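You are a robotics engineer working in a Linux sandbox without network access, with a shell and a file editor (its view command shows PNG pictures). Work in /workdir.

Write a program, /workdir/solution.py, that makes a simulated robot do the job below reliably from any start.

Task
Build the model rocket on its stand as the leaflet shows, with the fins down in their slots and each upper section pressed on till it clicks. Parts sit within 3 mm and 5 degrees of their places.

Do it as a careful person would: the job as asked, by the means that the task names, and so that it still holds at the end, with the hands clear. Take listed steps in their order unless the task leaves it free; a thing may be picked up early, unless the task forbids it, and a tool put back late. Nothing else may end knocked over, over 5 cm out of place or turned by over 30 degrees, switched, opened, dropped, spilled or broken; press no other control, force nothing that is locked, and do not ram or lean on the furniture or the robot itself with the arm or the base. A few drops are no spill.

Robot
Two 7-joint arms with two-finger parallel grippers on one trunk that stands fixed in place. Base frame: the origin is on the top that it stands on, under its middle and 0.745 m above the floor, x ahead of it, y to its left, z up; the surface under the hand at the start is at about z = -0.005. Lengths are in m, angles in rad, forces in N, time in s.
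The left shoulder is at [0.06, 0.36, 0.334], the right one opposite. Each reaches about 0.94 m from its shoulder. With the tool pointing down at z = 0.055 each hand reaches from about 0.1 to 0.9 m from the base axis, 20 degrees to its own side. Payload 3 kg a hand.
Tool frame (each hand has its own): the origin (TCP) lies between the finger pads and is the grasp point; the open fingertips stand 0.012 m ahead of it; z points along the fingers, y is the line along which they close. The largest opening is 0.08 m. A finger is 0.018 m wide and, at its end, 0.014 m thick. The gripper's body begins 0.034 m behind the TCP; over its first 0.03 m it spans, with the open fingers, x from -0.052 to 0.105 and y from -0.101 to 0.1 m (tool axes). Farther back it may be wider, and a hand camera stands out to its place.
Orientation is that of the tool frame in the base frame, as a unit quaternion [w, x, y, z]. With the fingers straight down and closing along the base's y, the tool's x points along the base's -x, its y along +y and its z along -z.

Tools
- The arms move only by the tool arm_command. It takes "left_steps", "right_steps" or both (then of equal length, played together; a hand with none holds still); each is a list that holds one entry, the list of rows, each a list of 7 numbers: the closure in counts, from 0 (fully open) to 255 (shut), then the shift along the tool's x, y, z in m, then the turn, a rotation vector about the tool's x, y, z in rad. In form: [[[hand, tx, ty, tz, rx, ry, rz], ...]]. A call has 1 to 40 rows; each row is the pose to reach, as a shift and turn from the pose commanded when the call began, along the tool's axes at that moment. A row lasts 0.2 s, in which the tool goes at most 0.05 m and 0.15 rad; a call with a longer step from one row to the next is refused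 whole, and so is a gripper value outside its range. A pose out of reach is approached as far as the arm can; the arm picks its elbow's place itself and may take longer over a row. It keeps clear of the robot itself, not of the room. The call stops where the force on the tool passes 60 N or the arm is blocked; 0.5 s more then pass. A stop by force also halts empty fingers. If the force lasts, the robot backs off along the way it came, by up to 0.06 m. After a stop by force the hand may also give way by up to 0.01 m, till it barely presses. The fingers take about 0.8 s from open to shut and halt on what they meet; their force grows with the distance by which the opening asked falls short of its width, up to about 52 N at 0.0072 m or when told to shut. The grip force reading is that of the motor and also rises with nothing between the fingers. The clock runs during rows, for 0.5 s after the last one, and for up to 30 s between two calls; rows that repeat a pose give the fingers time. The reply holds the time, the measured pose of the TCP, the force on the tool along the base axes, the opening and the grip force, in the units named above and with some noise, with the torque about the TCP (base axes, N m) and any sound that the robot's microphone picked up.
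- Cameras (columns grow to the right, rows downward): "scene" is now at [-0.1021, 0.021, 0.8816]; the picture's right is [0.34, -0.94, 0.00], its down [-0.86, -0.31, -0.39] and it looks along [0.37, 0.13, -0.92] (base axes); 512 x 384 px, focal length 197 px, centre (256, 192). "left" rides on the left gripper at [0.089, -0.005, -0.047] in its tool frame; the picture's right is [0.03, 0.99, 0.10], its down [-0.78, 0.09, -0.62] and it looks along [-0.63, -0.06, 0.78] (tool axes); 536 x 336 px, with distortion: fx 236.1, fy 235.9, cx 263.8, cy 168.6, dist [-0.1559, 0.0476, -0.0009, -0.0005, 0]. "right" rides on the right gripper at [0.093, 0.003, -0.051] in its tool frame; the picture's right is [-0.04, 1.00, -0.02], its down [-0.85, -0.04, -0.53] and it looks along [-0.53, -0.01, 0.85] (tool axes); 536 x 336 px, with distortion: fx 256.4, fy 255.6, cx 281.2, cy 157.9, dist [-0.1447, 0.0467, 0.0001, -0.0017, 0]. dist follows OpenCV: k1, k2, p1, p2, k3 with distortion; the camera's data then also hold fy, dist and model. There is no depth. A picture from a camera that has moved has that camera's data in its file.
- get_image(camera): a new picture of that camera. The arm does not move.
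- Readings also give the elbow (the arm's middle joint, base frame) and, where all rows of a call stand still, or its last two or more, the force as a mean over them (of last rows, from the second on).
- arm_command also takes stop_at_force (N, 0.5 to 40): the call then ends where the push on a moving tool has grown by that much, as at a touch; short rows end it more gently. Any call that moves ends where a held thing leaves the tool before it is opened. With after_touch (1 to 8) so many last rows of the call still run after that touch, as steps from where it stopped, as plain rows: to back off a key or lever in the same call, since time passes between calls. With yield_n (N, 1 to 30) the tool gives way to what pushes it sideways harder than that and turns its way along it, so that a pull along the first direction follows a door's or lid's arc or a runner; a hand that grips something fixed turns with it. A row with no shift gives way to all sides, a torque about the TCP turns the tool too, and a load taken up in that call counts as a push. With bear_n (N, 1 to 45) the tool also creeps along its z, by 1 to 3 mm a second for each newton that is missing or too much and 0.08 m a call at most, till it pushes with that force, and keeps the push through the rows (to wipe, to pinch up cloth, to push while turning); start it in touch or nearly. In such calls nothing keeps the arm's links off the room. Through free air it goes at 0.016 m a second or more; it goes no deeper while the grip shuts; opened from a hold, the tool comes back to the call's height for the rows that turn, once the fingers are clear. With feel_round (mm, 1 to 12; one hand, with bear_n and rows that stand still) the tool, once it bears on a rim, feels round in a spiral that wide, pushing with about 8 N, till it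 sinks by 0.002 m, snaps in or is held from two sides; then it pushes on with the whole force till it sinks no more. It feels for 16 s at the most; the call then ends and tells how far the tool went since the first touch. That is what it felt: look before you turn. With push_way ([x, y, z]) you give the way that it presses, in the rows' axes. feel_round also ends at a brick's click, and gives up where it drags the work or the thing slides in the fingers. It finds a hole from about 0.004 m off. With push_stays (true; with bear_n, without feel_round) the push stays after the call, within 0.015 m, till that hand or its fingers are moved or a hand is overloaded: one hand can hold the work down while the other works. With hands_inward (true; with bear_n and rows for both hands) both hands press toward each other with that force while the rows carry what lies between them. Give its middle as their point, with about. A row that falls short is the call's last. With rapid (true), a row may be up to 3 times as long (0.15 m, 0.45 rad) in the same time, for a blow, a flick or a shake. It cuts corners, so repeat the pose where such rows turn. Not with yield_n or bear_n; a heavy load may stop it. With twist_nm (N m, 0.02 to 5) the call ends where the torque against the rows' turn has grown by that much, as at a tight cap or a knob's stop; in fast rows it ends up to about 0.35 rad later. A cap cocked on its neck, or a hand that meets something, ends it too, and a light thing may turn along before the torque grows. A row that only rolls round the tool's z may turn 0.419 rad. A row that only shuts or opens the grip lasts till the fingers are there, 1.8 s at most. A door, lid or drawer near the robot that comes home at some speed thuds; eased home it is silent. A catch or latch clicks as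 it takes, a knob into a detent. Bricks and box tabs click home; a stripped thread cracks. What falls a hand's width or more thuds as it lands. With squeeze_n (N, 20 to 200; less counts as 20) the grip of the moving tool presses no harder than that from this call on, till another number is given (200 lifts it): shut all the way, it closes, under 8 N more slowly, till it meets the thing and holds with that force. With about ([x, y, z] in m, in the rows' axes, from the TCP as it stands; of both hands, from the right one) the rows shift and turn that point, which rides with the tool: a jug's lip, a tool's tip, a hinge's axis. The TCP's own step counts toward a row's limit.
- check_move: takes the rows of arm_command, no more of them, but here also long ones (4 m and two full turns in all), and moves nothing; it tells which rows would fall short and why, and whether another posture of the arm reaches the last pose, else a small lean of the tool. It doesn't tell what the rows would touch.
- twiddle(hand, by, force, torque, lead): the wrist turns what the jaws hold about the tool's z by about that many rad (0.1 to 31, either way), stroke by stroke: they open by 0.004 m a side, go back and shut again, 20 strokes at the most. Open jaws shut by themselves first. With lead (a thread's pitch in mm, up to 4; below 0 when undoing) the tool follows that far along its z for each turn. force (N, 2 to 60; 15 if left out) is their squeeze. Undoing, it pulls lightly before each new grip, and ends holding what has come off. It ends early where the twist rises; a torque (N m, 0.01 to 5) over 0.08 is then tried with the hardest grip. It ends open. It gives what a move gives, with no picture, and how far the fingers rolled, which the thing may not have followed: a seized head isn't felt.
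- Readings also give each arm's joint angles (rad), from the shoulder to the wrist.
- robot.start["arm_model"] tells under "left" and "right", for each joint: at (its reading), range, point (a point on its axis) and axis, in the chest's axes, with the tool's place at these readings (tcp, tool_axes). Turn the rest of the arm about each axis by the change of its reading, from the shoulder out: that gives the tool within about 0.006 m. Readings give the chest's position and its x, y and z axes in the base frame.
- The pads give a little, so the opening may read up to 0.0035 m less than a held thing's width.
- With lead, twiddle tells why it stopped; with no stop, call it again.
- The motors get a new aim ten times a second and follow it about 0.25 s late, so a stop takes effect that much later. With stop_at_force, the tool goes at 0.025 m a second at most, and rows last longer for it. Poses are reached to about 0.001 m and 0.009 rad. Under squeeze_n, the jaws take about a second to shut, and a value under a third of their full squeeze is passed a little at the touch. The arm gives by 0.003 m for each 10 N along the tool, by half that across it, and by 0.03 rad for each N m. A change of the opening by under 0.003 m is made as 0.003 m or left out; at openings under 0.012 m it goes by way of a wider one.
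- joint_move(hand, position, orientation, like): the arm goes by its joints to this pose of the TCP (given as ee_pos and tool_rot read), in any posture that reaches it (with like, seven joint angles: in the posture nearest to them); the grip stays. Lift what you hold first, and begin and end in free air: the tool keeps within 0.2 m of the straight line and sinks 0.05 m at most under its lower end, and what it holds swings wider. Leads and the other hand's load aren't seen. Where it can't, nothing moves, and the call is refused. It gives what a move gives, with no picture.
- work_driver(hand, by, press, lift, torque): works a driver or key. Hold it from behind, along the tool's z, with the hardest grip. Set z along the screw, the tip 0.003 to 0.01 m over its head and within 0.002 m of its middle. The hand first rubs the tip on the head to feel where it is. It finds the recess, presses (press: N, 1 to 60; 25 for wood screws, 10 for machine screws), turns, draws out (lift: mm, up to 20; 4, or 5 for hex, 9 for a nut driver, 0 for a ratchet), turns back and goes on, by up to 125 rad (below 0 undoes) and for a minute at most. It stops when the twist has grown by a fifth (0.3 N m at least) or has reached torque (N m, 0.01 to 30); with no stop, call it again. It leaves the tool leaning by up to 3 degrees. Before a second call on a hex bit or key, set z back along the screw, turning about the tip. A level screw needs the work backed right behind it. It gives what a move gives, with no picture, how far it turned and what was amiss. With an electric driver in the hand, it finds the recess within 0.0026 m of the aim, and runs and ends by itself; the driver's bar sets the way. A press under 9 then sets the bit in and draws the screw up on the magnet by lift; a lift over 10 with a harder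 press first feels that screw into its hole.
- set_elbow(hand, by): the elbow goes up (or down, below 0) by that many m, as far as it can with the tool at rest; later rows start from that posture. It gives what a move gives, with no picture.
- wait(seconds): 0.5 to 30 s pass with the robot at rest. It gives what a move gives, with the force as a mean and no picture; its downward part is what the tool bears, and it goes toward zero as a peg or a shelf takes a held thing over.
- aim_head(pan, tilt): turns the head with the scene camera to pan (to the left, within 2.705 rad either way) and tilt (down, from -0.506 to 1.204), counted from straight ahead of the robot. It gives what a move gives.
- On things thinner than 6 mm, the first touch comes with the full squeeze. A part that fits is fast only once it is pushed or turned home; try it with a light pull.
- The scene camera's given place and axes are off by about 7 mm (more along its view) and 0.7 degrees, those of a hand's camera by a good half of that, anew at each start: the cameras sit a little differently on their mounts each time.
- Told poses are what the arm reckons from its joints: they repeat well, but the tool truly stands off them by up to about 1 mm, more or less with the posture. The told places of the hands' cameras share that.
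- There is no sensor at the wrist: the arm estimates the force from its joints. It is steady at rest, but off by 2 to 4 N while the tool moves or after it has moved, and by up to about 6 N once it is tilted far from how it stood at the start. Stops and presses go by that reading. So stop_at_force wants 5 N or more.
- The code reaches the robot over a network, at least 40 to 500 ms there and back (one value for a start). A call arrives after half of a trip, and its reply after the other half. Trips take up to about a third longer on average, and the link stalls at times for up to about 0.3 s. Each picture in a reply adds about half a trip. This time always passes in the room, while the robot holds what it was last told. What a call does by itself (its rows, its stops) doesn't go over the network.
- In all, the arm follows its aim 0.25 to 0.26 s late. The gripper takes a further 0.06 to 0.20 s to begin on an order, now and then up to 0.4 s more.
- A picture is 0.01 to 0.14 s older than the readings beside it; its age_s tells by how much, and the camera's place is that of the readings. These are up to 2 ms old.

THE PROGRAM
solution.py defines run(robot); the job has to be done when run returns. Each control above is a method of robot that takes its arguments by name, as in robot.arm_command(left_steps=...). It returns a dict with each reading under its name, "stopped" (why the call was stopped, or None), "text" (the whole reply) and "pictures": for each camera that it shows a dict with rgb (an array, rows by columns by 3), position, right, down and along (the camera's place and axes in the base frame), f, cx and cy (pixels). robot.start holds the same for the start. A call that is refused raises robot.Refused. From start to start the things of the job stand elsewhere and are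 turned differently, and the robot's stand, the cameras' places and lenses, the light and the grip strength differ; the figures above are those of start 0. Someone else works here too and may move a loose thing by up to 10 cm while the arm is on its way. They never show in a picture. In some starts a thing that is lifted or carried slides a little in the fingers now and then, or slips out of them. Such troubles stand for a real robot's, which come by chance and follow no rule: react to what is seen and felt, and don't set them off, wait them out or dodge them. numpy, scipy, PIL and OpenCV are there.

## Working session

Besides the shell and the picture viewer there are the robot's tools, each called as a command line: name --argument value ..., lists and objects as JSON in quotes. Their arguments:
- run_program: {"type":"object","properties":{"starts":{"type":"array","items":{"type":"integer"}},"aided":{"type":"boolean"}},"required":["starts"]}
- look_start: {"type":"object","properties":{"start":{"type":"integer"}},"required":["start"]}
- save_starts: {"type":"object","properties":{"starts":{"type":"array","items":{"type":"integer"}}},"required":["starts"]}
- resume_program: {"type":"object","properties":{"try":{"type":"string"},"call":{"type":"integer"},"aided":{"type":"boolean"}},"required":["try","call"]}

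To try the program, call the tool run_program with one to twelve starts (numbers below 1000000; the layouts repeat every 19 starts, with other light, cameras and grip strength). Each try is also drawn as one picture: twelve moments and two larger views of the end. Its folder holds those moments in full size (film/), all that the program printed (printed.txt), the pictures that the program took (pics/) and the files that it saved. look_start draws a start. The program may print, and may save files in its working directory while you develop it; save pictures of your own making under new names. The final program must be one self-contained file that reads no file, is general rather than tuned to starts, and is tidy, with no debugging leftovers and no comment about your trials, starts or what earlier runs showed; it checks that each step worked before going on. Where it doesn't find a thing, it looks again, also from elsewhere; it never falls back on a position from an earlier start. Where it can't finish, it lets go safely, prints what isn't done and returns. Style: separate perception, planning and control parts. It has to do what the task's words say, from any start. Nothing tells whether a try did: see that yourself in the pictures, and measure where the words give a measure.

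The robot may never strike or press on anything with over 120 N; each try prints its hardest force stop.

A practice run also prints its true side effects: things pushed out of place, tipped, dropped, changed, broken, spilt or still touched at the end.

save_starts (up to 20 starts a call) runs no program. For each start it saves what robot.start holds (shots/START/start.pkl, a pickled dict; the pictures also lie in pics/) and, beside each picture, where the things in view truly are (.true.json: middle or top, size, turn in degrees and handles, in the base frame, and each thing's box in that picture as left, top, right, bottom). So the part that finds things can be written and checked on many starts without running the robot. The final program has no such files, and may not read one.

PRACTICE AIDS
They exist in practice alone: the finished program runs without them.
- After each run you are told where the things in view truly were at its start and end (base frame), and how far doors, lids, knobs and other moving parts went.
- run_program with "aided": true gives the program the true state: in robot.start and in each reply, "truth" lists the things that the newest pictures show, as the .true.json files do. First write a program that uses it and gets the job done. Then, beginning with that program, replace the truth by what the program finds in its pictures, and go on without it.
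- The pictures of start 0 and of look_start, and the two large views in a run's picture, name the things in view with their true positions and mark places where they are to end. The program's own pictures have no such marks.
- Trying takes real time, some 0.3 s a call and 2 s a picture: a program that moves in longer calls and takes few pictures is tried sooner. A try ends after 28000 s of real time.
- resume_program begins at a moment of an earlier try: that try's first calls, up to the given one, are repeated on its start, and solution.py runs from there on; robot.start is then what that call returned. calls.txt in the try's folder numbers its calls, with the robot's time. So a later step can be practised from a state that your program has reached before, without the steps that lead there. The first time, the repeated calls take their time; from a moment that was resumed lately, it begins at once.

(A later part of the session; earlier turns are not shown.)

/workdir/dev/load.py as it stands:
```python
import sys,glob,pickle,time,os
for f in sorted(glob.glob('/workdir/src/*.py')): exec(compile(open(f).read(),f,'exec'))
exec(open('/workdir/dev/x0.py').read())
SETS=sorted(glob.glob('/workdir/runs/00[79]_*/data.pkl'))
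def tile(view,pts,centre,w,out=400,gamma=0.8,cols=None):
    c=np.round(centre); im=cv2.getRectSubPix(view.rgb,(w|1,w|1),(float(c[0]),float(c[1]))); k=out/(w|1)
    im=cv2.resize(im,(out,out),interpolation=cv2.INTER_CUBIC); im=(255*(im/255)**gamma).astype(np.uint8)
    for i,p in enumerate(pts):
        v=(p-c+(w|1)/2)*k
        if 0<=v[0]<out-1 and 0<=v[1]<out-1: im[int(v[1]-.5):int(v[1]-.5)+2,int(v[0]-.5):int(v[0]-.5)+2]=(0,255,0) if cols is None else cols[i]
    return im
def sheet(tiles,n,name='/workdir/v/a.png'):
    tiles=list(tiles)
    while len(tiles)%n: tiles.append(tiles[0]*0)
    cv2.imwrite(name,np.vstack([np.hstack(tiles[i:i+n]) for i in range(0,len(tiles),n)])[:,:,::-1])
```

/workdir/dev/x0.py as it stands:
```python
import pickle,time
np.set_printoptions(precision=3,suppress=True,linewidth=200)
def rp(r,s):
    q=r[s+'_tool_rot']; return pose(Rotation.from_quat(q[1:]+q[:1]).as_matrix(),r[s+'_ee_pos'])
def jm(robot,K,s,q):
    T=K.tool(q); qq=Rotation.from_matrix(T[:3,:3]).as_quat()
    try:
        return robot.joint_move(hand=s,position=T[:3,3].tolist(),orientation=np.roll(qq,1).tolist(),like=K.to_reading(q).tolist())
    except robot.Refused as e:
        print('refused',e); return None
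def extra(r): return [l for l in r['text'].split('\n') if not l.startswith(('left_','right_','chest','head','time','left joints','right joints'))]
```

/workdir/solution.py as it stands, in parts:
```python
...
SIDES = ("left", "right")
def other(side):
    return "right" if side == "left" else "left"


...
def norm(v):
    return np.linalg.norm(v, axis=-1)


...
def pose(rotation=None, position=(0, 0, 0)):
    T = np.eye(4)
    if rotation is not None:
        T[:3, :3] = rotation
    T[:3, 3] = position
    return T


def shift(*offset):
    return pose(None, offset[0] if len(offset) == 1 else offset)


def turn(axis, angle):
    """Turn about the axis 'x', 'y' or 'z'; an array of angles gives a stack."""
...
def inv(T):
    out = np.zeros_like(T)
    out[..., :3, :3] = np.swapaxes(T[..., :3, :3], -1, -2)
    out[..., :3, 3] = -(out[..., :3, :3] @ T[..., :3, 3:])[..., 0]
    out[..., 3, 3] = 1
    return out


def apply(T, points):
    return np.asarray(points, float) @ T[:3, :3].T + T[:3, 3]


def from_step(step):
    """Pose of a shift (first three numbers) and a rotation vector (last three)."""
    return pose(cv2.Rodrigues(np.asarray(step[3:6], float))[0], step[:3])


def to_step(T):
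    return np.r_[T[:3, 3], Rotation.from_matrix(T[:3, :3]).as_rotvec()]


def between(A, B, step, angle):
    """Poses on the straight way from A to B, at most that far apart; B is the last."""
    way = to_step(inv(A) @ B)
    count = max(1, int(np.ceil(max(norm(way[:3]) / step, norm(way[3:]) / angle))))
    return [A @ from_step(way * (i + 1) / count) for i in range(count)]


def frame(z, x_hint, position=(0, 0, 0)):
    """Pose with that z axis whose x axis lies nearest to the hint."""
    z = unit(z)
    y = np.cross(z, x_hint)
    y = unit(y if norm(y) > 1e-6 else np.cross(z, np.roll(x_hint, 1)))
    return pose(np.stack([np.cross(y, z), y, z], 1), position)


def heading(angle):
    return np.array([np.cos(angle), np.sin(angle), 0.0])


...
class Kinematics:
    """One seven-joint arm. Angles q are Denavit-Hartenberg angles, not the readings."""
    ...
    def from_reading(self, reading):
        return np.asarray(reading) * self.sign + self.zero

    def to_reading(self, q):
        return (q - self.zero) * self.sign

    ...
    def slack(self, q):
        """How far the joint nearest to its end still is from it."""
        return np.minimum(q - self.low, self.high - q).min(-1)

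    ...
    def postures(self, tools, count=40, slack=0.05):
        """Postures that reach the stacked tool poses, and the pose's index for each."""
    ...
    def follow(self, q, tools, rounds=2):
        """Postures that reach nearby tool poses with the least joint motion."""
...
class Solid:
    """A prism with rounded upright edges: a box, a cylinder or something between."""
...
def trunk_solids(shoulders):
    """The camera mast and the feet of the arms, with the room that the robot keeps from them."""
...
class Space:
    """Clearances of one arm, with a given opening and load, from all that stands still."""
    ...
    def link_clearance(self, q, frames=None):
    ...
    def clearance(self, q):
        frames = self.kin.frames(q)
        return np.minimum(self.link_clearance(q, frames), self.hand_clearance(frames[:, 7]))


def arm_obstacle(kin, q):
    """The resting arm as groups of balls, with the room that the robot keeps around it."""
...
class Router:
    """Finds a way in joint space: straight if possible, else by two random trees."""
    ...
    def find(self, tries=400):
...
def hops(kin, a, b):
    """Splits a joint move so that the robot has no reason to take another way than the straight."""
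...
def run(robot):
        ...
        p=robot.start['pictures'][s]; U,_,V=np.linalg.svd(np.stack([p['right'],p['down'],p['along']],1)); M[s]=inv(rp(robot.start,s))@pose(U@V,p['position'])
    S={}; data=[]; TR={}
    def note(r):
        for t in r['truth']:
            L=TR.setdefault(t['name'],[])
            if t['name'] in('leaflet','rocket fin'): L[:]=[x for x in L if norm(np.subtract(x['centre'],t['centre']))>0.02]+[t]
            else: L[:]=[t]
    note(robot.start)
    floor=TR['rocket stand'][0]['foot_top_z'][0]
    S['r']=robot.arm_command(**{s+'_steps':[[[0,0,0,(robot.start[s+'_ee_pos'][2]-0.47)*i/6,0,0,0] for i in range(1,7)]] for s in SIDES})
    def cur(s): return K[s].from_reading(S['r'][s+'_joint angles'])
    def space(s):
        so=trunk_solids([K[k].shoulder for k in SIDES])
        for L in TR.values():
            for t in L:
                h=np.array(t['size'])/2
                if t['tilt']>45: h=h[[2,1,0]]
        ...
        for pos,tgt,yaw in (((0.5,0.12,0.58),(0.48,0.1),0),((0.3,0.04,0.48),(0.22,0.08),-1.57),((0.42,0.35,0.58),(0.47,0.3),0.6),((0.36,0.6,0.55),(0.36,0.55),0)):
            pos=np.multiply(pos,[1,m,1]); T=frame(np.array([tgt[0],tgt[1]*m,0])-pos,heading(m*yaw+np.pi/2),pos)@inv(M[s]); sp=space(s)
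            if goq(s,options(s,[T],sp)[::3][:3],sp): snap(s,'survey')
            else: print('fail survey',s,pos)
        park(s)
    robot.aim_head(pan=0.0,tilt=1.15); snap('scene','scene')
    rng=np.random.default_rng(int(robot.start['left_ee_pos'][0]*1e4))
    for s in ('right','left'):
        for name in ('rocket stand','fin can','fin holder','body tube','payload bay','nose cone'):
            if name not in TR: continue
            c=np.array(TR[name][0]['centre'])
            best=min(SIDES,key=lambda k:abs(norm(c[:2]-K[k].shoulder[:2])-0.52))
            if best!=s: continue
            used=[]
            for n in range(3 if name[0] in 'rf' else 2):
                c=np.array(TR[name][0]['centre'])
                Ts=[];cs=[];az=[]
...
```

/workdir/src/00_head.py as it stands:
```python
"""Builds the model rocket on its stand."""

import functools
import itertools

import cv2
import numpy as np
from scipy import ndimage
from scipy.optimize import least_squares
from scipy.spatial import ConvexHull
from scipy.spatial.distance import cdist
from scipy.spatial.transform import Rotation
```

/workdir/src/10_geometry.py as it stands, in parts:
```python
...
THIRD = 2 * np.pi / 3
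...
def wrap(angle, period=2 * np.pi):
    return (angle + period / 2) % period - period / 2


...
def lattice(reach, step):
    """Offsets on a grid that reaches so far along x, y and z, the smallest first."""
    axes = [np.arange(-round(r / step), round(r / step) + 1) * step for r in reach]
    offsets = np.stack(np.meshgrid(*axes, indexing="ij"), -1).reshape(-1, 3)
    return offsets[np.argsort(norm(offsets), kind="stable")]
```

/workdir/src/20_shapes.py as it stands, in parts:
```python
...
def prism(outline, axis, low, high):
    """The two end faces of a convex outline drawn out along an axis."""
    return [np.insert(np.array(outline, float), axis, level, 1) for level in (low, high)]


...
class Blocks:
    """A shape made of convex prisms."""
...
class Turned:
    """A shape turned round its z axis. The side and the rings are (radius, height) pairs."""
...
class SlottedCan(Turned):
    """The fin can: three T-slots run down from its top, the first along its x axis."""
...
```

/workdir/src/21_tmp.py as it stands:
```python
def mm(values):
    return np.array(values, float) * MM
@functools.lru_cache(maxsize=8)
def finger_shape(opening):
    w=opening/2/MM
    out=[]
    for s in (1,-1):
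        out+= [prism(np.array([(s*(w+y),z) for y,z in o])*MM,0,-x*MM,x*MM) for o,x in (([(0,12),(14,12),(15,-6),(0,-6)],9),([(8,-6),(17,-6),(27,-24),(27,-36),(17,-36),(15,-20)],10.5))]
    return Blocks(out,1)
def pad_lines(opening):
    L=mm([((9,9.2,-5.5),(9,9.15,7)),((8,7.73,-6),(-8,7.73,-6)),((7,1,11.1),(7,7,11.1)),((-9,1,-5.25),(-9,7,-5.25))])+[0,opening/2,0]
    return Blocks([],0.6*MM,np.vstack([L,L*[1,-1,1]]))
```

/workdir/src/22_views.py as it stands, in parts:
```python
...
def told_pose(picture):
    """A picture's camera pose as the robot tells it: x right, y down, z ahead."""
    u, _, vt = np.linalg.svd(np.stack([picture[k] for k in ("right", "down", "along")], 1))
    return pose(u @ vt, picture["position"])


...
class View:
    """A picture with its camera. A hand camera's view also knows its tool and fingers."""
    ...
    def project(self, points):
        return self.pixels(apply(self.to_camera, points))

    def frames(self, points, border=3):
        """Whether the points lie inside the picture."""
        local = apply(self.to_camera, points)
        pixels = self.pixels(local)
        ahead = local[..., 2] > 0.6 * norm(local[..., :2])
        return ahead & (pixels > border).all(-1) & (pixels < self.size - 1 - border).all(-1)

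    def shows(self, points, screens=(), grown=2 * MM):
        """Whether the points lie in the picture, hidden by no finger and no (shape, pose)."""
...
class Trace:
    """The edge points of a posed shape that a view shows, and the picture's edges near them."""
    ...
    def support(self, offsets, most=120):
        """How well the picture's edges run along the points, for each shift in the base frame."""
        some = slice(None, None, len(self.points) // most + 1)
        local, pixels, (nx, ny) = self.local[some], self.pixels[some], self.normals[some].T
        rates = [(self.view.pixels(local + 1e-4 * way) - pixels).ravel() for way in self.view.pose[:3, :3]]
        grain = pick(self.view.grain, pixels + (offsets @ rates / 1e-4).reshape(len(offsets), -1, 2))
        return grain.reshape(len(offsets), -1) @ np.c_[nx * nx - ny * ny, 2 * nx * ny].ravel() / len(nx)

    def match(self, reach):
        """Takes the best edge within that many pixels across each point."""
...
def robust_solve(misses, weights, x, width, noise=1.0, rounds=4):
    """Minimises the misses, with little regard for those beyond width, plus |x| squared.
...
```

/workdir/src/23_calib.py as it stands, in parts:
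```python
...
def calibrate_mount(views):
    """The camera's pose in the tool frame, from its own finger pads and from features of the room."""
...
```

```bash
cd /workdir && rm src/21_tmp.py && cat > src/21_models.py <<'EOF'
# ======================================================================================
# PERCEPTION: the things of the job, in mm at their nominal size
# ======================================================================================

def mm(values):
    return np.array(values, float) * MM


@functools.lru_cache(maxsize=8)
def finger_shape(opening):
    outlines = ([(0, 12), (14, 12), (15, -6), (0, -6)],
                [(8, -6), (17, -6), (27, -24), (27, -36), (17, -36), (15, -20)])
    return Blocks([prism((mm(outline) + [opening / 2, 0]) * [sign, 1], 0, -9.5 * MM, 9.5 * MM)
                   for outline in outlines for sign in (1, -1)], 1.0, [])


def pad_lines(opening):
    """The sharp borders of the finger pads that the hand's own camera sees."""
    lines = mm([((9, 9.3, -5.5), (9, 9.27, 7)), ((8, 7.8, -6), (-8, 7.8, -6)),
                ((7, 1, 11.15), (7, 7, 11.15)), ((-9, 1, -5.25), (-9, 7, -5.25))]) + [0, opening / 2, 0]
    return Blocks([], 0.6 * MM, np.vstack([lines, lines * [1, -1, 1]]))


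def fin_shape():
    """A fin: the back of its bead lies along z, its lower edge along x."""
    plate = [(4.2, 0), (50.7, 0), (50.7, 15.8), (12.6, 40), (4.2, 40)]
    lines = [((0, -3.9, 40), (0, 3.9, 40))] + [((50.7, -2, z), (50.7, 2, z)) for z in (0, 15.8)]
    for t, b in ((2.07, 3.9), (-2.07, -3.9)):
        chain = [(x, t, z) for x, z in plate] + [(4.2, b, 40), (0, b, 40), (0, b, 1)]
        lines += list(zip(chain, chain[1:])) + [((4.2, b, 1), (4.2, b, 40))]
    bead = box(*mm([(0, 4.2), (-3.9, 3.9), (0, 40)]))
    return Blocks([bead, prism(mm(plate + [(1, 40), (1, 0)]), 1, *mm([-2.07, 2.07]))], 1.2 * MM, mm(lines))


def turned(side, rings, bore=(0, 0)):
    return Turned(mm(side), mm(rings), mm(bore))


def lying(height, tilt):
    return shift(0, 0, height * MM) @ turn("y", np.radians(tilt))


@dataclasses.dataclass(eq=False)
class Kind:
    """A kind of thing: its shape, its colour at some points inside it, and how it can rest."""

    name: str
    shape: object
    colour: str = None
    core: np.ndarray = None
    rests: tuple = (np.eye(4),)


def on_axis(low, high):
    return mm(np.linspace((0, 0, low), (0, 0, high), 6))


STAND = Kind("stand", turned(
    [(60.2, 0), (60.2, 14.9), (12.8, 14.91), (12.8, 30.9), (6.9, 30.91), (6.9, 70.1), (5.6, 71.9)],
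    [(60.2, 2.2), (60.2, 14.9), (12.8, 15.8), (13, 30.9), (6.9, 30.9), (6.9, 70.1), (5.6, 71.9)]))
CAN = Kind("fin can", SlottedCan(*mm([21, 46.8, 18, 58.9, 7.2, 11.1, 16, 4.25, 2.4, 6])),
           "black", on_axis(10, 40), (np.eye(4), lying(21, 90)))
FIN = Kind("fin", fin_shape(), "red", mm([(4, 0, 35), (4, 0, 20), (15, 0, 30), (25, 0, 22), (42, 0, 15)]))
TUBE = Kind("body tube", turned(
    [(21.15, 0), (21.15, 85), (16.4, 85.01), (16.4, 96.8)],
    [(21.15, z) for z in (0, 58.2, 67.9, 71.2, 74, 85)] + [(18.5, 0), (16.4, 85), (16.4, 96.8)], (18.4, 14)),
    "red", on_axis(61, 65), (lying(21, 90), np.eye(4)))
BAY = Kind("payload bay", turned(
    [(21, 0), (21, 22.2), (16, 42.3), (16, 50), (13, 50.01), (13, 59.8)],
    [(21, 0), (16.8, 0), (16, 50), (13, 50), (13, 59.8)], (16.8, 14)),
    "blue", on_axis(5, 55), (lying(24, 100), lying(21, 90), np.eye(4)))
CONE = Kind("nose cone", turned(
    [(15.95, 0), (15.95, 19), (15.4, 27), (13.7, 38), (11.5, 48), (8.5, 57), (5.3, 62.5), (2, 65.5)],
    [(15.95, 0)], (13.4, 12)),
    "red", on_axis(4, 57), (lying(16.3, 94), np.eye(4)))
HOLDER = Kind("fin holder", Blocks([box(*mm([(-70, 70), (-17, 17), (0, 17.4)]))], 3 * MM),
              "wood", mm([(x, y, 16) for x in (-63, -33, -17, 17, 33, 63) for y in (-9, 9)]))


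@dataclasses.dataclass(eq=False)
class Thing:
    """A thing of some kind at a pose; size is its ratio to the nominal size."""

    kind: Kind
    pose: np.ndarray
    size: float = 1.0

    @property
    def scaled(self):
        return self.pose @ np.diag([self.size] * 3 + [1])

    @property
    def screen(self):
        return self.kind.shape, self.scaled

    @property
    def corners(self):
        return apply(self.scaled, self.kind.shape.corners)

    @property
    def middle(self):
        corners = self.kind.shape.corners
        return apply(self.scaled, (corners.min(0) + corners.max(0)) / 2)

    def at(self, T):
        return Thing(self.kind, T, self.size)

    def place(self, *nominal_mm):
        """The pose of a point of the thing, given in mm at the nominal size."""
        return self.pose @ shift(mm(nominal_mm) * self.size)


EOF
sed -i 's/^import functools/import dataclasses\nimport functools/' src/00_head.py
cat > src/24_fit.py <<'EOF'
# ======================================================================================
# PERCEPTION: fitting a thing to pictures
# ======================================================================================

def traces(thing, views, others=()):
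    """The thing's traces in those views that show enough of it past the other things."""
    screens = [other_thing.screen for other_thing in others]
    found = [Trace(view, *thing.screen, screens) for view in views]
    return [trace for trace in found if len(trace.points) >= 20]


def edge_support(found, offsets=np.zeros((1, 3))):
    """How well the traces lie on edges, from 0 to 1, for each shift of the thing."""
    if not found:
        return np.zeros(len(offsets))
    return np.average([trace.support(offsets) for trace in found], 0, [len(t.points) for t in found])


def slide(guesses, views, offsets, others=()):
    """The guess, shifted by one of the offsets, whose edges the views bear out best."""
    best, best_merit = guesses[0], -np.inf
    for guess in guesses:
        merit = edge_support(traces(guess, views, others), offsets)
        merit = merit - 0.03 * norm(offsets) / max(norm(offsets).max(), MM)
        if merit.max() > best_merit:
            best, best_merit = guess.at(shift(offsets[merit.argmax()]) @ guess.pose), merit.max()
    return best


def fit(thing, views, spread, others=(), about=None, expected=None, reaches=(4, 3, 2, 2)):
    """Draws the thing onto the edges near it.

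    spread tells how far it may be off the expected pose: three shifts and three turns in the
    frame about (by default, the base's axes at its middle), and its size."""
    about = shift(thing.middle) if about is None else about
    expected = thing.pose if expected is None else expected
    spread = np.maximum(spread, 1e-6)
    view_spread = 0.25 * MM * min(1.0, np.ptp([view.eye for view in views], axis=0).max() / 0.2 + 0.1)

    def moved(x):
        step = x[:7] * spread
        return Thing(thing.kind, about @ from_step(step) @ inv(about) @ expected, thing.size + step[6])

    def misses(x):
        T, slips = moved(x).scaled, x[7:].reshape(-1, 3) * view_spread
        return np.concatenate([t.misses(t.view.to_camera @ shift(slips[views.index(t.view)]) @ T)
                               for t in found])

    x = np.zeros(7 + 3 * len(views))
    x[:6] = to_step(inv(about) @ thing.pose @ inv(expected) @ about) / spread[:6]
    for reach in reaches:
        found = [trace.match(reach) for trace in traces(moved(x), views, others)]
        if found:
            weights = np.concatenate([t.weights * min(1, 0.15 / t.local[:, 2].mean()) for t in found])
            x = robust_solve(misses, weights, x, 0.4 * reach)[0]
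    return moved(x)


EOF
cat > src/60_arm.py <<'EOF'
# ======================================================================================
# CONTROL: one arm
# ======================================================================================

class Trouble(Exception):
    """A step did not work."""


class Arm:
    """Moves one arm and its gripper and takes pictures with its camera."""

    FULL_OPENING = 0.08

    def __init__(self, robot, side, readings):
        self.robot, self.side, self.readings = robot, side, readings
        self.kin = Kinematics(robot.start, side)
        self.mount = inv(self.tool) @ told_pose(robot.start["pictures"][side])
        self.opening = self.FULL_OPENING

    def reading(self, name):
        return np.array(self.readings[f"{self.side}_{name}"])

    @property
    def tool(self):
        return pose(Rotation.from_quat(np.roll(self.reading("tool_rot"), -1)).as_matrix(),
                    self.reading("ee_pos"))

    @property
    def q(self):
        return self.kin.from_reading(self.reading("joint angles"))

    @property
    def width(self):
        return float(self.reading("width"))

    @property
    def force(self):
        return self.reading("ft_force")

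    def note(self, reply):
        self.readings.update(reply)
        return reply

    def play(self, poses, **options):
        """Runs through the tool poses, one row each."""
        closure = round(255 * (1 - self.opening / self.FULL_OPENING))
        rows = [[closure] + to_step(inv(self.tool) @ T).tolist() for T in poses]
        return self.note(self.robot.arm_command(**{f"{self.side}_steps": [rows]}, **options))

    def move(self, *goals, step=0.02, **options):
        """Goes on straight ways through the goals."""
        poses = [self.tool]
        for goal in goals:
            poses += between(poses[-1], goal, step, 0.12)
        return self.play(poses[1:], **options)

    def grip(self, opening, **options):
        self.opening = opening
        return self.play([self.tool] * 2, **options)

    def hop(self, q):
        T = self.kin.tool(q)
        return self.note(self.robot.joint_move(
            hand=self.side, position=T[:3, 3].tolist(), like=self.kin.to_reading(q).tolist(),
            orientation=np.roll(Rotation.from_matrix(T[:3, :3]).as_quat(), 1).tolist()))

    def rest(self, seconds=0.5):
        return self.note(self.robot.wait(seconds=seconds))

    def look(self):
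        self.rest()
        picture = self.robot.get_image(camera=self.side)["pictures"][self.side]
        view = View(picture, self.side, self.tool, round(self.width, 4))
        view.place(view.tool @ self.mount)
        return view


EOF
cat > dev/ex.py <<'EOF'
# experiment harness (aided)
KIND={'rocket stand':STAND,'fin can':CAN,'rocket fin':FIN,'body tube':TUBE,'payload bay':BAY,'nose cone':CONE,'fin holder':HOLDER}
def truth_thing(t,s):
    k=KIND[t['name']]; T=shift(t['centre'])@turn('z',np.radians(t['yaw']))@turn('y',np.radians(t['tilt']) if t['tilt']>45 else 0)
    if k is CAN: T=T@turn('z',np.radians(-30))
    if k is HOLDER: s=t['size'][0]/0.14
    th=Thing(k,T,s); return th.at(shift(t['centre']-th.middle)@T)
class X:
    def __init__(X,robot):
        X.robot=robot; X.R=dict(robot.start); X.A={s:Arm(robot,s,X.R) for s in SIDES}; X.TR={}; X.log=[]
        X.tnote(robot.start); gi=robot.get_image
        X.R.update(robot.arm_command(**{s+'_steps':[[[0,0,0,(robot.start[s+'_ee_pos'][2]-0.47)*i/6,0,0,0] for i in range(1,7)]] for s in SIDES}))
        X.floor=X.TR['rocket stand'][0]['foot_top_z'][0]; X.s=X.TR['rocket stand'][0]['size'][0]/0.12
        X.T={}
    def tnote(X,r):
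        for t in r['truth']:
            L=X.TR.setdefault(t['name'],[])
            if t['name'] in('leaflet','rocket fin'): L[:]=[x for x in L if norm(np.subtract(x['centre'],t['centre']))>0.02]+[t]
            else: L[:]=[t]
    def truth(X,cam='scene',show=True):
        r=X.robot.get_image(camera=cam); X.tnote(r)
        if show: print('   truth',[(t['name'][-4:],t['centre'],t['yaw'],t['tilt']) for t in r['truth'] if t['name'] in KIND and norm(np.subtract(t['centre'],X.TR['rocket stand'][0]['centre'])[:2])<.07])
    def space(X,s,skip=(),opening=0.08):
        so=trunk_solids([X.A[k].kin.shoulder for k in SIDES])
        for L in X.TR.values():
            for t in L:
                if t['name'] in KIND and X.T: continue
                so.append(Solid(shift(t['centre'])@turn('z',np.radians(t['yaw'])),np.array(t['size'])/2*[1,.6,1],0,0.005))
        for n,t in X.T.items():
            if n not in skip:
                c=t.kind.shape.corners*t.size; so.append(Solid(t.pose@shift((c.min(0)+c.max(0))/2),np.ptp(c,axis=0)/2*([1,1,1] if t.kind is not STAND else [.3,.3,1])))
        o=X.A[other(s)]
        return Space(X.A[s].kin,so,arm_obstacle(o.kin,o.q),X.floor,opening,np.array([[0,0,.02,.05]]) if skip else None)
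    def goq(X,s,Q,sp):
        a=X.A[s]
        for q in Q:
            way=Router(sp,a.q,q).find()
            if way is None: continue
            for p,n in zip(way,way[1:]):
                for h in hops(a.kin,p,n): a.hop(h)
            return True
        raise Trouble('no way')
    def options(X,s,Ts,sp,ends=None):
        a=X.A[s]; Ts=np.array(Ts); Q,i=a.kin.postures(Ts,60,0.2); c=sp.clearance(Q); sl=a.kin.slack(Q)
        if ends is not None:
            Q2=a.kin.follow(Q,np.array(ends)[i],4); sl=np.minimum(sl,a.kin.slack(Q2)); c=np.minimum(c,sp.link_clearance(Q2))
        o=np.argsort(0.2*norm(Q-a.q)+10*np.maximum(0,0.5-sl)+100*(0.04-c)); return Q[o],i[o]
    def go(X,s,Ts,skip=(),ends=None):
        sp=X.space(s,skip); Q,i=X.options(s,Ts,sp,ends); X.goq(s,Q[:1],sp); return i[0]
    def park(X,s):
        m=1 if s=='left' else -1
        return X.goq(s,[np.array([m*1.5,-0.25,0,-1.9,0,1.65,-m*0.78])],X.space(s))
    def survey(X,s):
        a=X.A[s]; V=[a.look()]; m=1 if s=='left' else -1
        for pos,tgt,yaw in (((0.36,0.6,0.55),(0.36,0.55),0),((0.42,0.35,0.58),(0.47,0.3),0.6),((0.5,0.12,0.58),(0.48,0.1),0),((0.3,0.04,0.48),(0.22,0.08),-1.57)):
            pos=np.multiply(pos,[1,m,1]); X.go(s,[frame(np.array([tgt[0],tgt[1]*m,0])-pos,heading(m*yaw+np.pi/2),pos)@inv(a.mount)]); V.append(a.look())
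        X.truth(s,False)
        a.mount=calibrate_mount(V)
        for n,L in X.TR.items():
            if n in KIND:
                for j,t in enumerate(L): X.T[n.split()[1]+(str(j) if n=='rocket fin' else '')]=truth_thing(t,X.s)
    def say(X,tag,a,goal=None):
        r=X.R; print(tag,'t%.1f'%r['time_s'],'err' if goal is not None else '',np.r_[(a.tool[:3,3]-goal[:3,3]),to_step(a.tool@inv(goal))[3:]].__mul__(1000).round(2) if goal is not None else '','F',a.force,'w',a.width,a.reading('grasp_force'),r['stopped'],[l[:150] for l in extra(r)])
    def refit(X,n,V,spread,lat=(.004,.004,0),**k):
        t=X.T[n]; o=[u for m,u in X.T.items() if m!=n]
        f=fit(slide([t],V,lattice(lat,.0007),o),V,spread,o,expected=t.pose,**k); X.T[n]=f
        print('   fit',n,((f.pose[:3,3]-t.pose[:3,3])*1000).round(2),np.degrees(to_step(f.pose@inv(t.pose))[3:]).round(2),'size %.4f'%f.size,'support',edge_support(traces(f,V,o)).round(2))
        for tr in traces(f,V,o):
            p=tr.pixels; X.log.append(tile(tr.view,p,(p.min(0)+p.max(0))/2,int(np.ptp(p,axis=0).max()+60),400,.6))
        return f
    def save(X):
        for i in range(0,len(X.log),12): sheet(X.log[i:i+12],4,f'fit{i//12}.png')
EOF
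cat > dev/build.sh <<'EOF'
#!/bin/bash
# usage: dev/build.sh extra files...
cd /workdir
{ cat src/*.py; if [ $# -gt 0 ]; then cat dev/x0.py; echo; sed -n '/^def tile/,$p' dev/load.py; cat "$@"; fi; } > solution.py
python3 -c "exec(open('/workdir/solution.py').read())"
EOF
chmod +x dev/build.sh
cat > dev/e1.py <<'EOF'
def run(robot):
    x=X(robot)
    try: job(x)
    finally: x.save(); print(' '*2500)
def job(x):
    s='left'; a=x.A[s]
    x.park('right'); x.survey(s)
    V=[]
    for yaw in (0,2,-2):
        x.go(s,[shift(x.T['stand'].middle+[0,0,.11])@turn('z',yaw+d)@turn('y',np.pi-0.3) for d in (-.3,0,.3)]); V.append(a.look())
    st=x.refit('stand',V,[.003,.003,.003,0,0,0,.02])
    for n,t in x.T.items():
        if n!='holder': t.size=st.size
    def pick(n,Gs,opening,spread):
        t=x.T[n]; a.grip(opening)
        i=x.go(s,[t.pose@G@shift(0,0.02,-.07) for G in Gs],ends=[t.pose@G for G in Gs]); G=Gs[i]; x.say('jm',a,t.pose@G@shift(0,0.02,-.07))
        V=[a.look()]; g=t.pose@G@shift(0,-0.02,-.055); a.move(g); x.say('mv',a,g); V.append(a.look()); x.say('rest',a,g)
        t=x.refit(n,V,spread); g=t.pose@G
        a.move(g@shift(0,0,-.04),g); x.say('at',a,g); a.move(g); x.say('again',a,g)
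        a.grip(0); x.say('shut',a,g); G=inv(t.pose)@a.tool
        a.move(shift(0,0,.06)@a.tool); x.say('lift',a)
        x.T[n]=t.at(a.tool@inv(G)); t=x.refit(n,[a.look()],[.001,.0005,.001,.005,.02,.005,0],about=a.tool)
        return inv(t.pose)@a.tool
    def place(n,G,base,seats,depth,force):
        S=seats(x.T[base]); up=lambda h,T: shift(0,0,h)@T
        i=x.go(s,[up(depth+.04,T@G) for T in S],[n],[T@G for T in S]); V=[]
        for y in (-.025,.025):
            a.move(up(depth+.025,S[i]@G@shift(0,y,0))); V.append(a.look())
        t=x.T.pop(n); b=x.refit(base,V,[.003,.003,.003,.005,.005,.05,0]); x.T[n]=t
        g=seats(b)[i]@G
        a.move(up(depth+.003,g)); x.say('above',a,g); a.move(up(depth+.003,g)); x.say('above',a,g)
        v=a.look(); x.T[n]=t.at(a.tool@inv(G)); x.refit(n,[v],[.001,.0005,.001,.005,.02,.005,0],about=a.tool)
        for h in (depth-.004,depth-.009,-.003):
            a.move(up(h,g),step=.002,stop_at_force=7); x.say('down',a,g)
            if x.R['stopped']: break
        a.rest(); x.say('rest',a,g); x.truth(s)
        for f in force:
            a.move(up(-.015,a.tool),step=.001,stop_at_force=f); x.say('press %g'%f,a,g); x.truth(s)
        a.grip(a.width+.02); x.say('open',a,g); a.move(a.tool@shift(0,0,-.05)); x.T[n]=t.at(seats(b)[i]); x.refit(n,[a.look()],[.001,.001,.003,.005,.005,.05,0]); x.truth(s)
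    sz=st.size; Y=np.arange(12)*np.pi/6
    G=pick('can',[shift(0,0,.039*sz)@turn('z',p)@turn('y',np.pi) for p in Y[::2]],.07,[.003,.003,.002,0,0,.05,0])
    place('can',G,'stand',lambda b:[shift(b.place(0,0,31)[:3,3])@turn('z',p) for p in Y],.041*sz,[])
    for j in range(3):
        G=pick('fin%d'%j,[shift(.024,0,.027)@turn('y',np.pi+0.15)],.03,[.003,.003,.002,.005,.005,.03,0])
        place('fin%d'%j,G,'can',lambda b:[b.pose@turn('z',j*THIRD)@shift(.01148*sz,0,.006*sz)],.053*sz,[])
    for n,base,h,al,seat,depth in (('tube','can',.052,-60,47,.012),('bay','tube',.013,-65,85,.012),('cone','bay',.014,-75,50,.010)):
        G=pick(n,[shift(0,0,h*sz)@turn('y',np.pi+np.radians(al))],.07,[.003,.003,.002,.01,.01,.03,0])
        place(n,G,base,lambda b:[shift(b.place(0,0,seat)[:3,3])@turn('z',p) for p in Y],depth*sz,[15,15,15])
EOF
dev/build.sh dev/ex.py dev/e1.py
```

```text
(no output)
```

run_program --starts '[0]' --aided true

```text
start 0: the program crashed; ended at 45 s after 31 calls; force stops 0; side effects: none; picture: runs/010_start0/film.png
truly, at the start (base frame, m): rocket stand middle [0.243, 0.085, 0.029], turned -99.0 degrees; fin can middle [0.314, 0.251, 0.023], turned 119.0 degrees; rocket fin middle [0.368, -0.014, 0.021], turned -15.0 degrees; body tube middle [0.107, 0.194, 0.015], turned -9.0 degrees; payload bay middle [0.369, 0.06, 0.013], turned -77.0 degrees; nose cone middle [0.371, 0.148, 0.008], turned 31.0 degrees; leaflet middle [0.568, 0.413, 0.117], turned 85.0 degrees; leaflet middle [0.559, -0.007, 0.117], turned -94.0 degrees; leaflet middle [0.479, -0.475, 0.117], turned -95.0 degrees; deck nut middle [0.731, -0.201, 0.002], turned 125.0 degrees; fin holder middle [0.356, -0.063, 0.003], turned -105.0 degrees; deck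 nut middle [0.81, -0.222, 0.002], turned 63.0 degrees; planet carrier middle [0.334, -0.424, 0.007], turned -124.0 degrees; flight camera middle [0.779, 0.348, 0.006], turned 16.0 degrees
truly, at the end (base frame, m): rocket stand middle [0.243, 0.085, 0.029], turned -99.0 degrees; fin can middle [0.314, 0.251, 0.023], turned 119.0 degrees; rocket fin middle [0.368, -0.014, 0.021], turned -15.0 degrees; rocket fin middle [0.355, -0.062, 0.021], turned -15.0 degrees; rocket fin middle [0.346, -0.111, 0.021], turned -15.0 degrees; body tube middle [0.107, 0.194, 0.015], turned -9.0 degrees; payload bay middle [0.369, 0.06, 0.013], turned -77.0 degrees; nose cone middle [0.371, 0.148, 0.008], turned 31.0 degrees; fin holder middle [0.356, -0.063, 0.003], turned -105.0 degrees; leaflet middle [0.559, -0.007, 0.117], turned -94.0 degrees
                                                                                                                                                                                                                                                                                                                                                                                                                                                                                                                                                                                                                                                                                                                                                                                                                                                                                                                                                                                                                                                                                                                                                                                                                                                                                                                                                                                                                                                                                                                                                                                                             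      
Traceback (most recent call last):
  File "solution.py", line 1121, in run
    try: job(x)
         ~~~^^^
  File "solution.py", line 1159, in job
    G=pick('can',[shift(0,0,.039*sz)@turn('z',p)@turn('y',np.pi) for p in Y[::2]],.07,[.003,.003,.002,0,0,.05,0])
  File "solution.py", line 1134, in pick
    i=x.go(s,[t.pose@G@shift(0,0.02,-.07) for G in Gs],ends=[t.pose@G for G in Gs]); G=Gs[i]; x.say('jm',a,t.pose@G@shift(0,0.02,-.07))
  File "solution.py", line 1095, in go
    sp=X.space(s,skip); Q,i=X.options(s,Ts,sp,ends); X.goq(s,Q[:1],sp); return i[0]
                                                     ~~~~~^^^^^^^^^^^^
  File "solution.py", line 1088, in goq
    raise Trouble('no way')
<run_path>.Trouble: no way
```

```bash
cd /workdir && cat > dev/t4.py <<'EOF'
exec(open('/workdir/dev/load.py').read())
T=[]
for f,idx in ((SETS[0],(3,4,5,8)),(SETS[2],(2,4))):
    st=int(f.split('start')[1].split('/')[0]); d=pickle.load(open(f,'rb')); cal=pickle.load(open('dev/cal.pkl','rb'))[st]
    for i in idx:
        e=d[i]; v=View(e['pic']); v.place(v.told@from_step(cal['cam'][e['side']]))
        im=cv2.resize(v.rgb,None,fx=1.5,fy=1.5,interpolation=cv2.INTER_CUBIC)
        for t in e['truth']:
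            if t['name']=='leaflet':
                h=np.array(t['size'])/2; print(t['size'],np.array(t['size'])/t['size'][0]*420,t['yaw'])
                B=Blocks([box(*np.c_[-h,h])],.008); p=apply(shift(t['centre'])@turn('z',np.radians(t['yaw'])),B.points); p=v.project(p[v.frames(p)])
                for q in (p+.5)*1.5: im[int(q[1]):int(q[1])+2,int(q[0]):int(q[0])+2]=(0,255,0)
        T.append(im)
sheet(T,2)
EOF
python3 dev/t4.py | sort | uniq
```

```text
[0.389, 0.178, 0.246] [420.    192.185 265.604] -94.0
[0.389, 0.178, 0.246] [420.    192.185 265.604] -95.0
[0.389, 0.178, 0.246] [420.    192.185 265.604] 85.0
[0.421, 0.193, 0.266] [420.    192.542 265.368] -59.0
[0.421, 0.193, 0.266] [420.    192.542 265.368] 121.0
```

View /workdir/v/a.png

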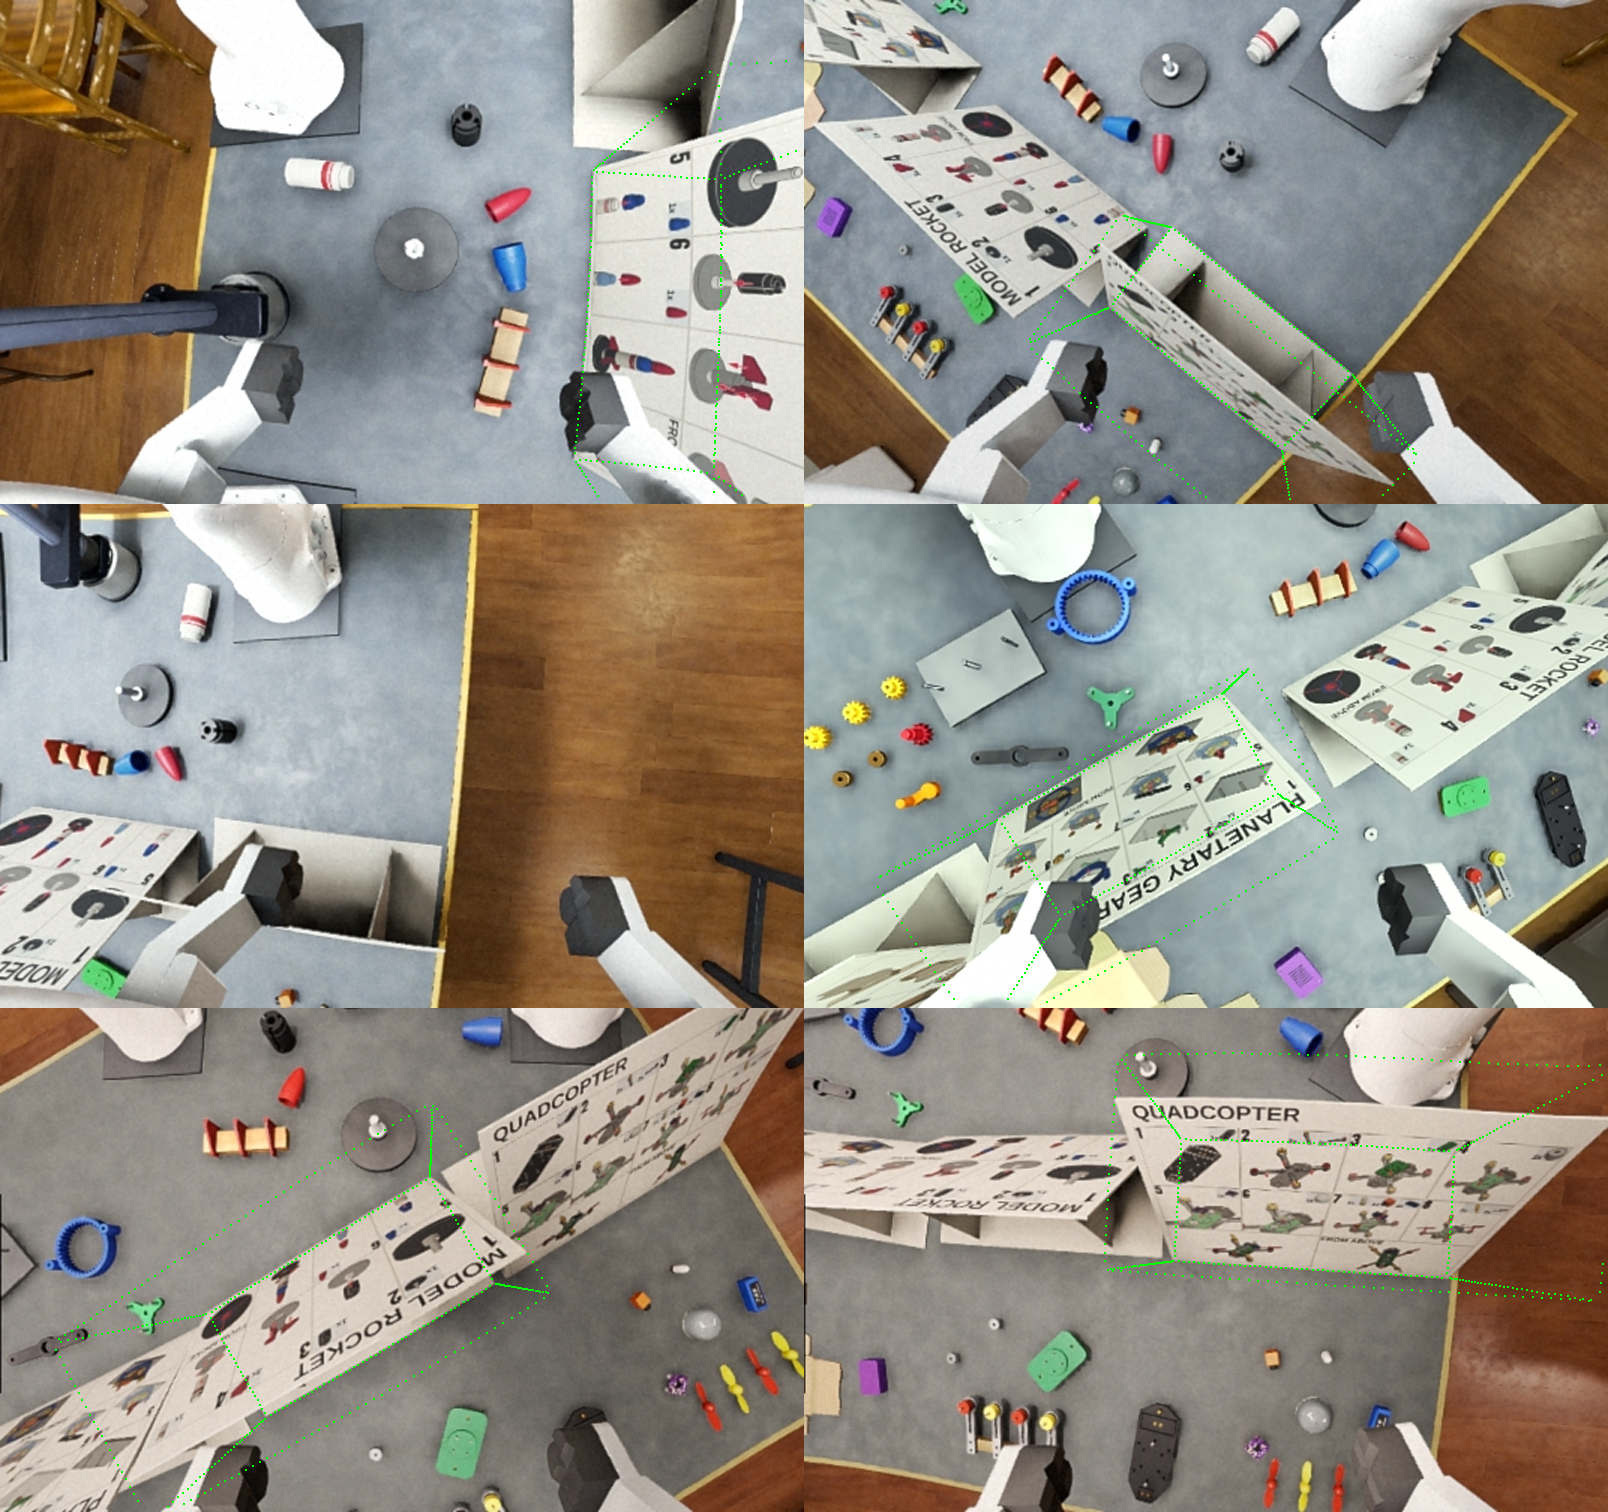

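```bash
cd /workdir && cat >> dev/load.py <<'EOF'
def dataset(f,tags=None,own=False):
    st=int(f.split('start')[1].split('/')[0]); d=pickle.load(open(f,'rb')); cal=pickle.load(open('/workdir/dev/cal.pkl','rb'))[st]; V=[]
    for e in d:
        if e['side']=='scene': v=View(e['pic'])
        else: v=View(e['pic'],e['side'],rp(e['read'],e['side']),0.08); v.place(v.told@from_step(cal['cam'][e['side']]))
        v.tag=e['tag']; v.truth=e['truth']
        if tags is None or e['tag'] in tags: V.append(v)
    K=dict(stand=STAND,can=CAN,fin=FIN,tube=TUBE,bay=BAY,cone=CONE,holder=HOLDER)
    return st,V,[Thing(K[k],T@np.diag([1/norm(T[:3,0])]*3+[1]),norm(T[:3,0])) for k,T in cal['objs']],cal
EOF
sed -i "s/sed -n '\/^def tile\/,\$p'/sed -n '\/^def tile\/,\/imwrite\/p'/" dev/build.sh; cat dev/build.sh | tail -3
cat > dev/t5.py <<'EOF'
exec(open('/workdir/dev/load.py').read())
im=np.full((800,1600,3),255,np.uint8); col={'fin':(255,0,0),'nose cone':(255,0,255),'body tube':(255,140,0),'payload bay':(0,0,255),'fin holder':(0,160,0),'fin can':(0,0,0),'table':(130,130,130)}
R={}
for f in SETS:
    st,V,T,cal=dataset(f)
    for v in V:
        rgb=v.smooth; mx=rgb.max(2); sat=1-rgb.min(2)/(mx+1); g=(sat<0.3)&(mx>60)&(mx<240)
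        grey=np.median(rgb[g],0); bal=rgb/grey
        for t in T:
            if t.kind.core is None or st==8: continue
            p=apply(t.scaled,t.kind.core); p=p[v.shows(p,[o.screen for o in T if o is not t])]
            if len(p) and any(norm(np.subtract(x['centre'],t.middle))<.01 for x in v.truth):
                R.setdefault(t.kind.name,[]).append(np.median(pick(bal,v.project(p)),0))
        p=np.random.rand(6,3)*[.15,.4,0]+[.15,-.2,cal['z']]; p=p[v.shows(p,[o.screen for o in T],.006)]
        if len(p) and v.eye[0]<.45: R.setdefault('table',[]).extend(pick(bal,v.project(p)))
for k,L in R.items():
    h=cv2.cvtColor(np.array(L,np.float32)[None],cv2.COLOR_RGB2HSV)[0]; h[:,0]=wrap(h[:,0]-90,360)+90
    print(k,len(L),*[np.percentile(h[:,i],[0.5,5,50,95,99.5]).round(2) for i in range(3)])
EOF
python3 dev/t5.py
```

```text
cd /workdir
{ cat src/*.py; if [ $# -gt 0 ]; then cat dev/x0.py; echo; sed -n '/^def tile/,/imwrite/p' dev/load.py; cat "$@"; fi; } > solution.py
python3 -c "exec(open('/workdir/solution.py').read())"
fin can 155 [-87.7  -76.3    0.69 255.49 269.06] [0.01 0.02 0.06 0.28 0.49] [0.01 0.05 0.24 0.89 1.15]
fin 490 [-9.46 -5.31  6.68 20.29 42.34] [0.19 0.32 0.76 0.97 1.  ] [0.46 0.62 1.01 1.51 1.89]
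body tube 133 [-83.05 -40.72   9.37 148.07 230.38] [0.01 0.02 0.16 0.68 0.97] [0.85 1.17 1.52 2.   2.42]
payload bay 169 [200.46 206.4  216.56 225.45 232.13] [0.24 0.32 0.65 0.82 0.95] [0.39 0.92 1.4  1.8  2.09]
nose cone 160 [-9.86 -6.92  5.27 14.35 18.22] [0.31 0.38 0.66 0.9  0.96] [0.61 0.95 1.51 2.01 2.49]
fin holder 98 [21.73 26.36 35.62 71.88 83.82] [0.15 0.21 0.34 0.66 0.77] [0.62 0.79 1.46 1.97 2.05]
table 583 [-86.94 -28.32 201.05 246.93 263.57] [0.   0.   0.02 0.06 0.71] [0.24 0.54 1.02 1.23 1.52]
```

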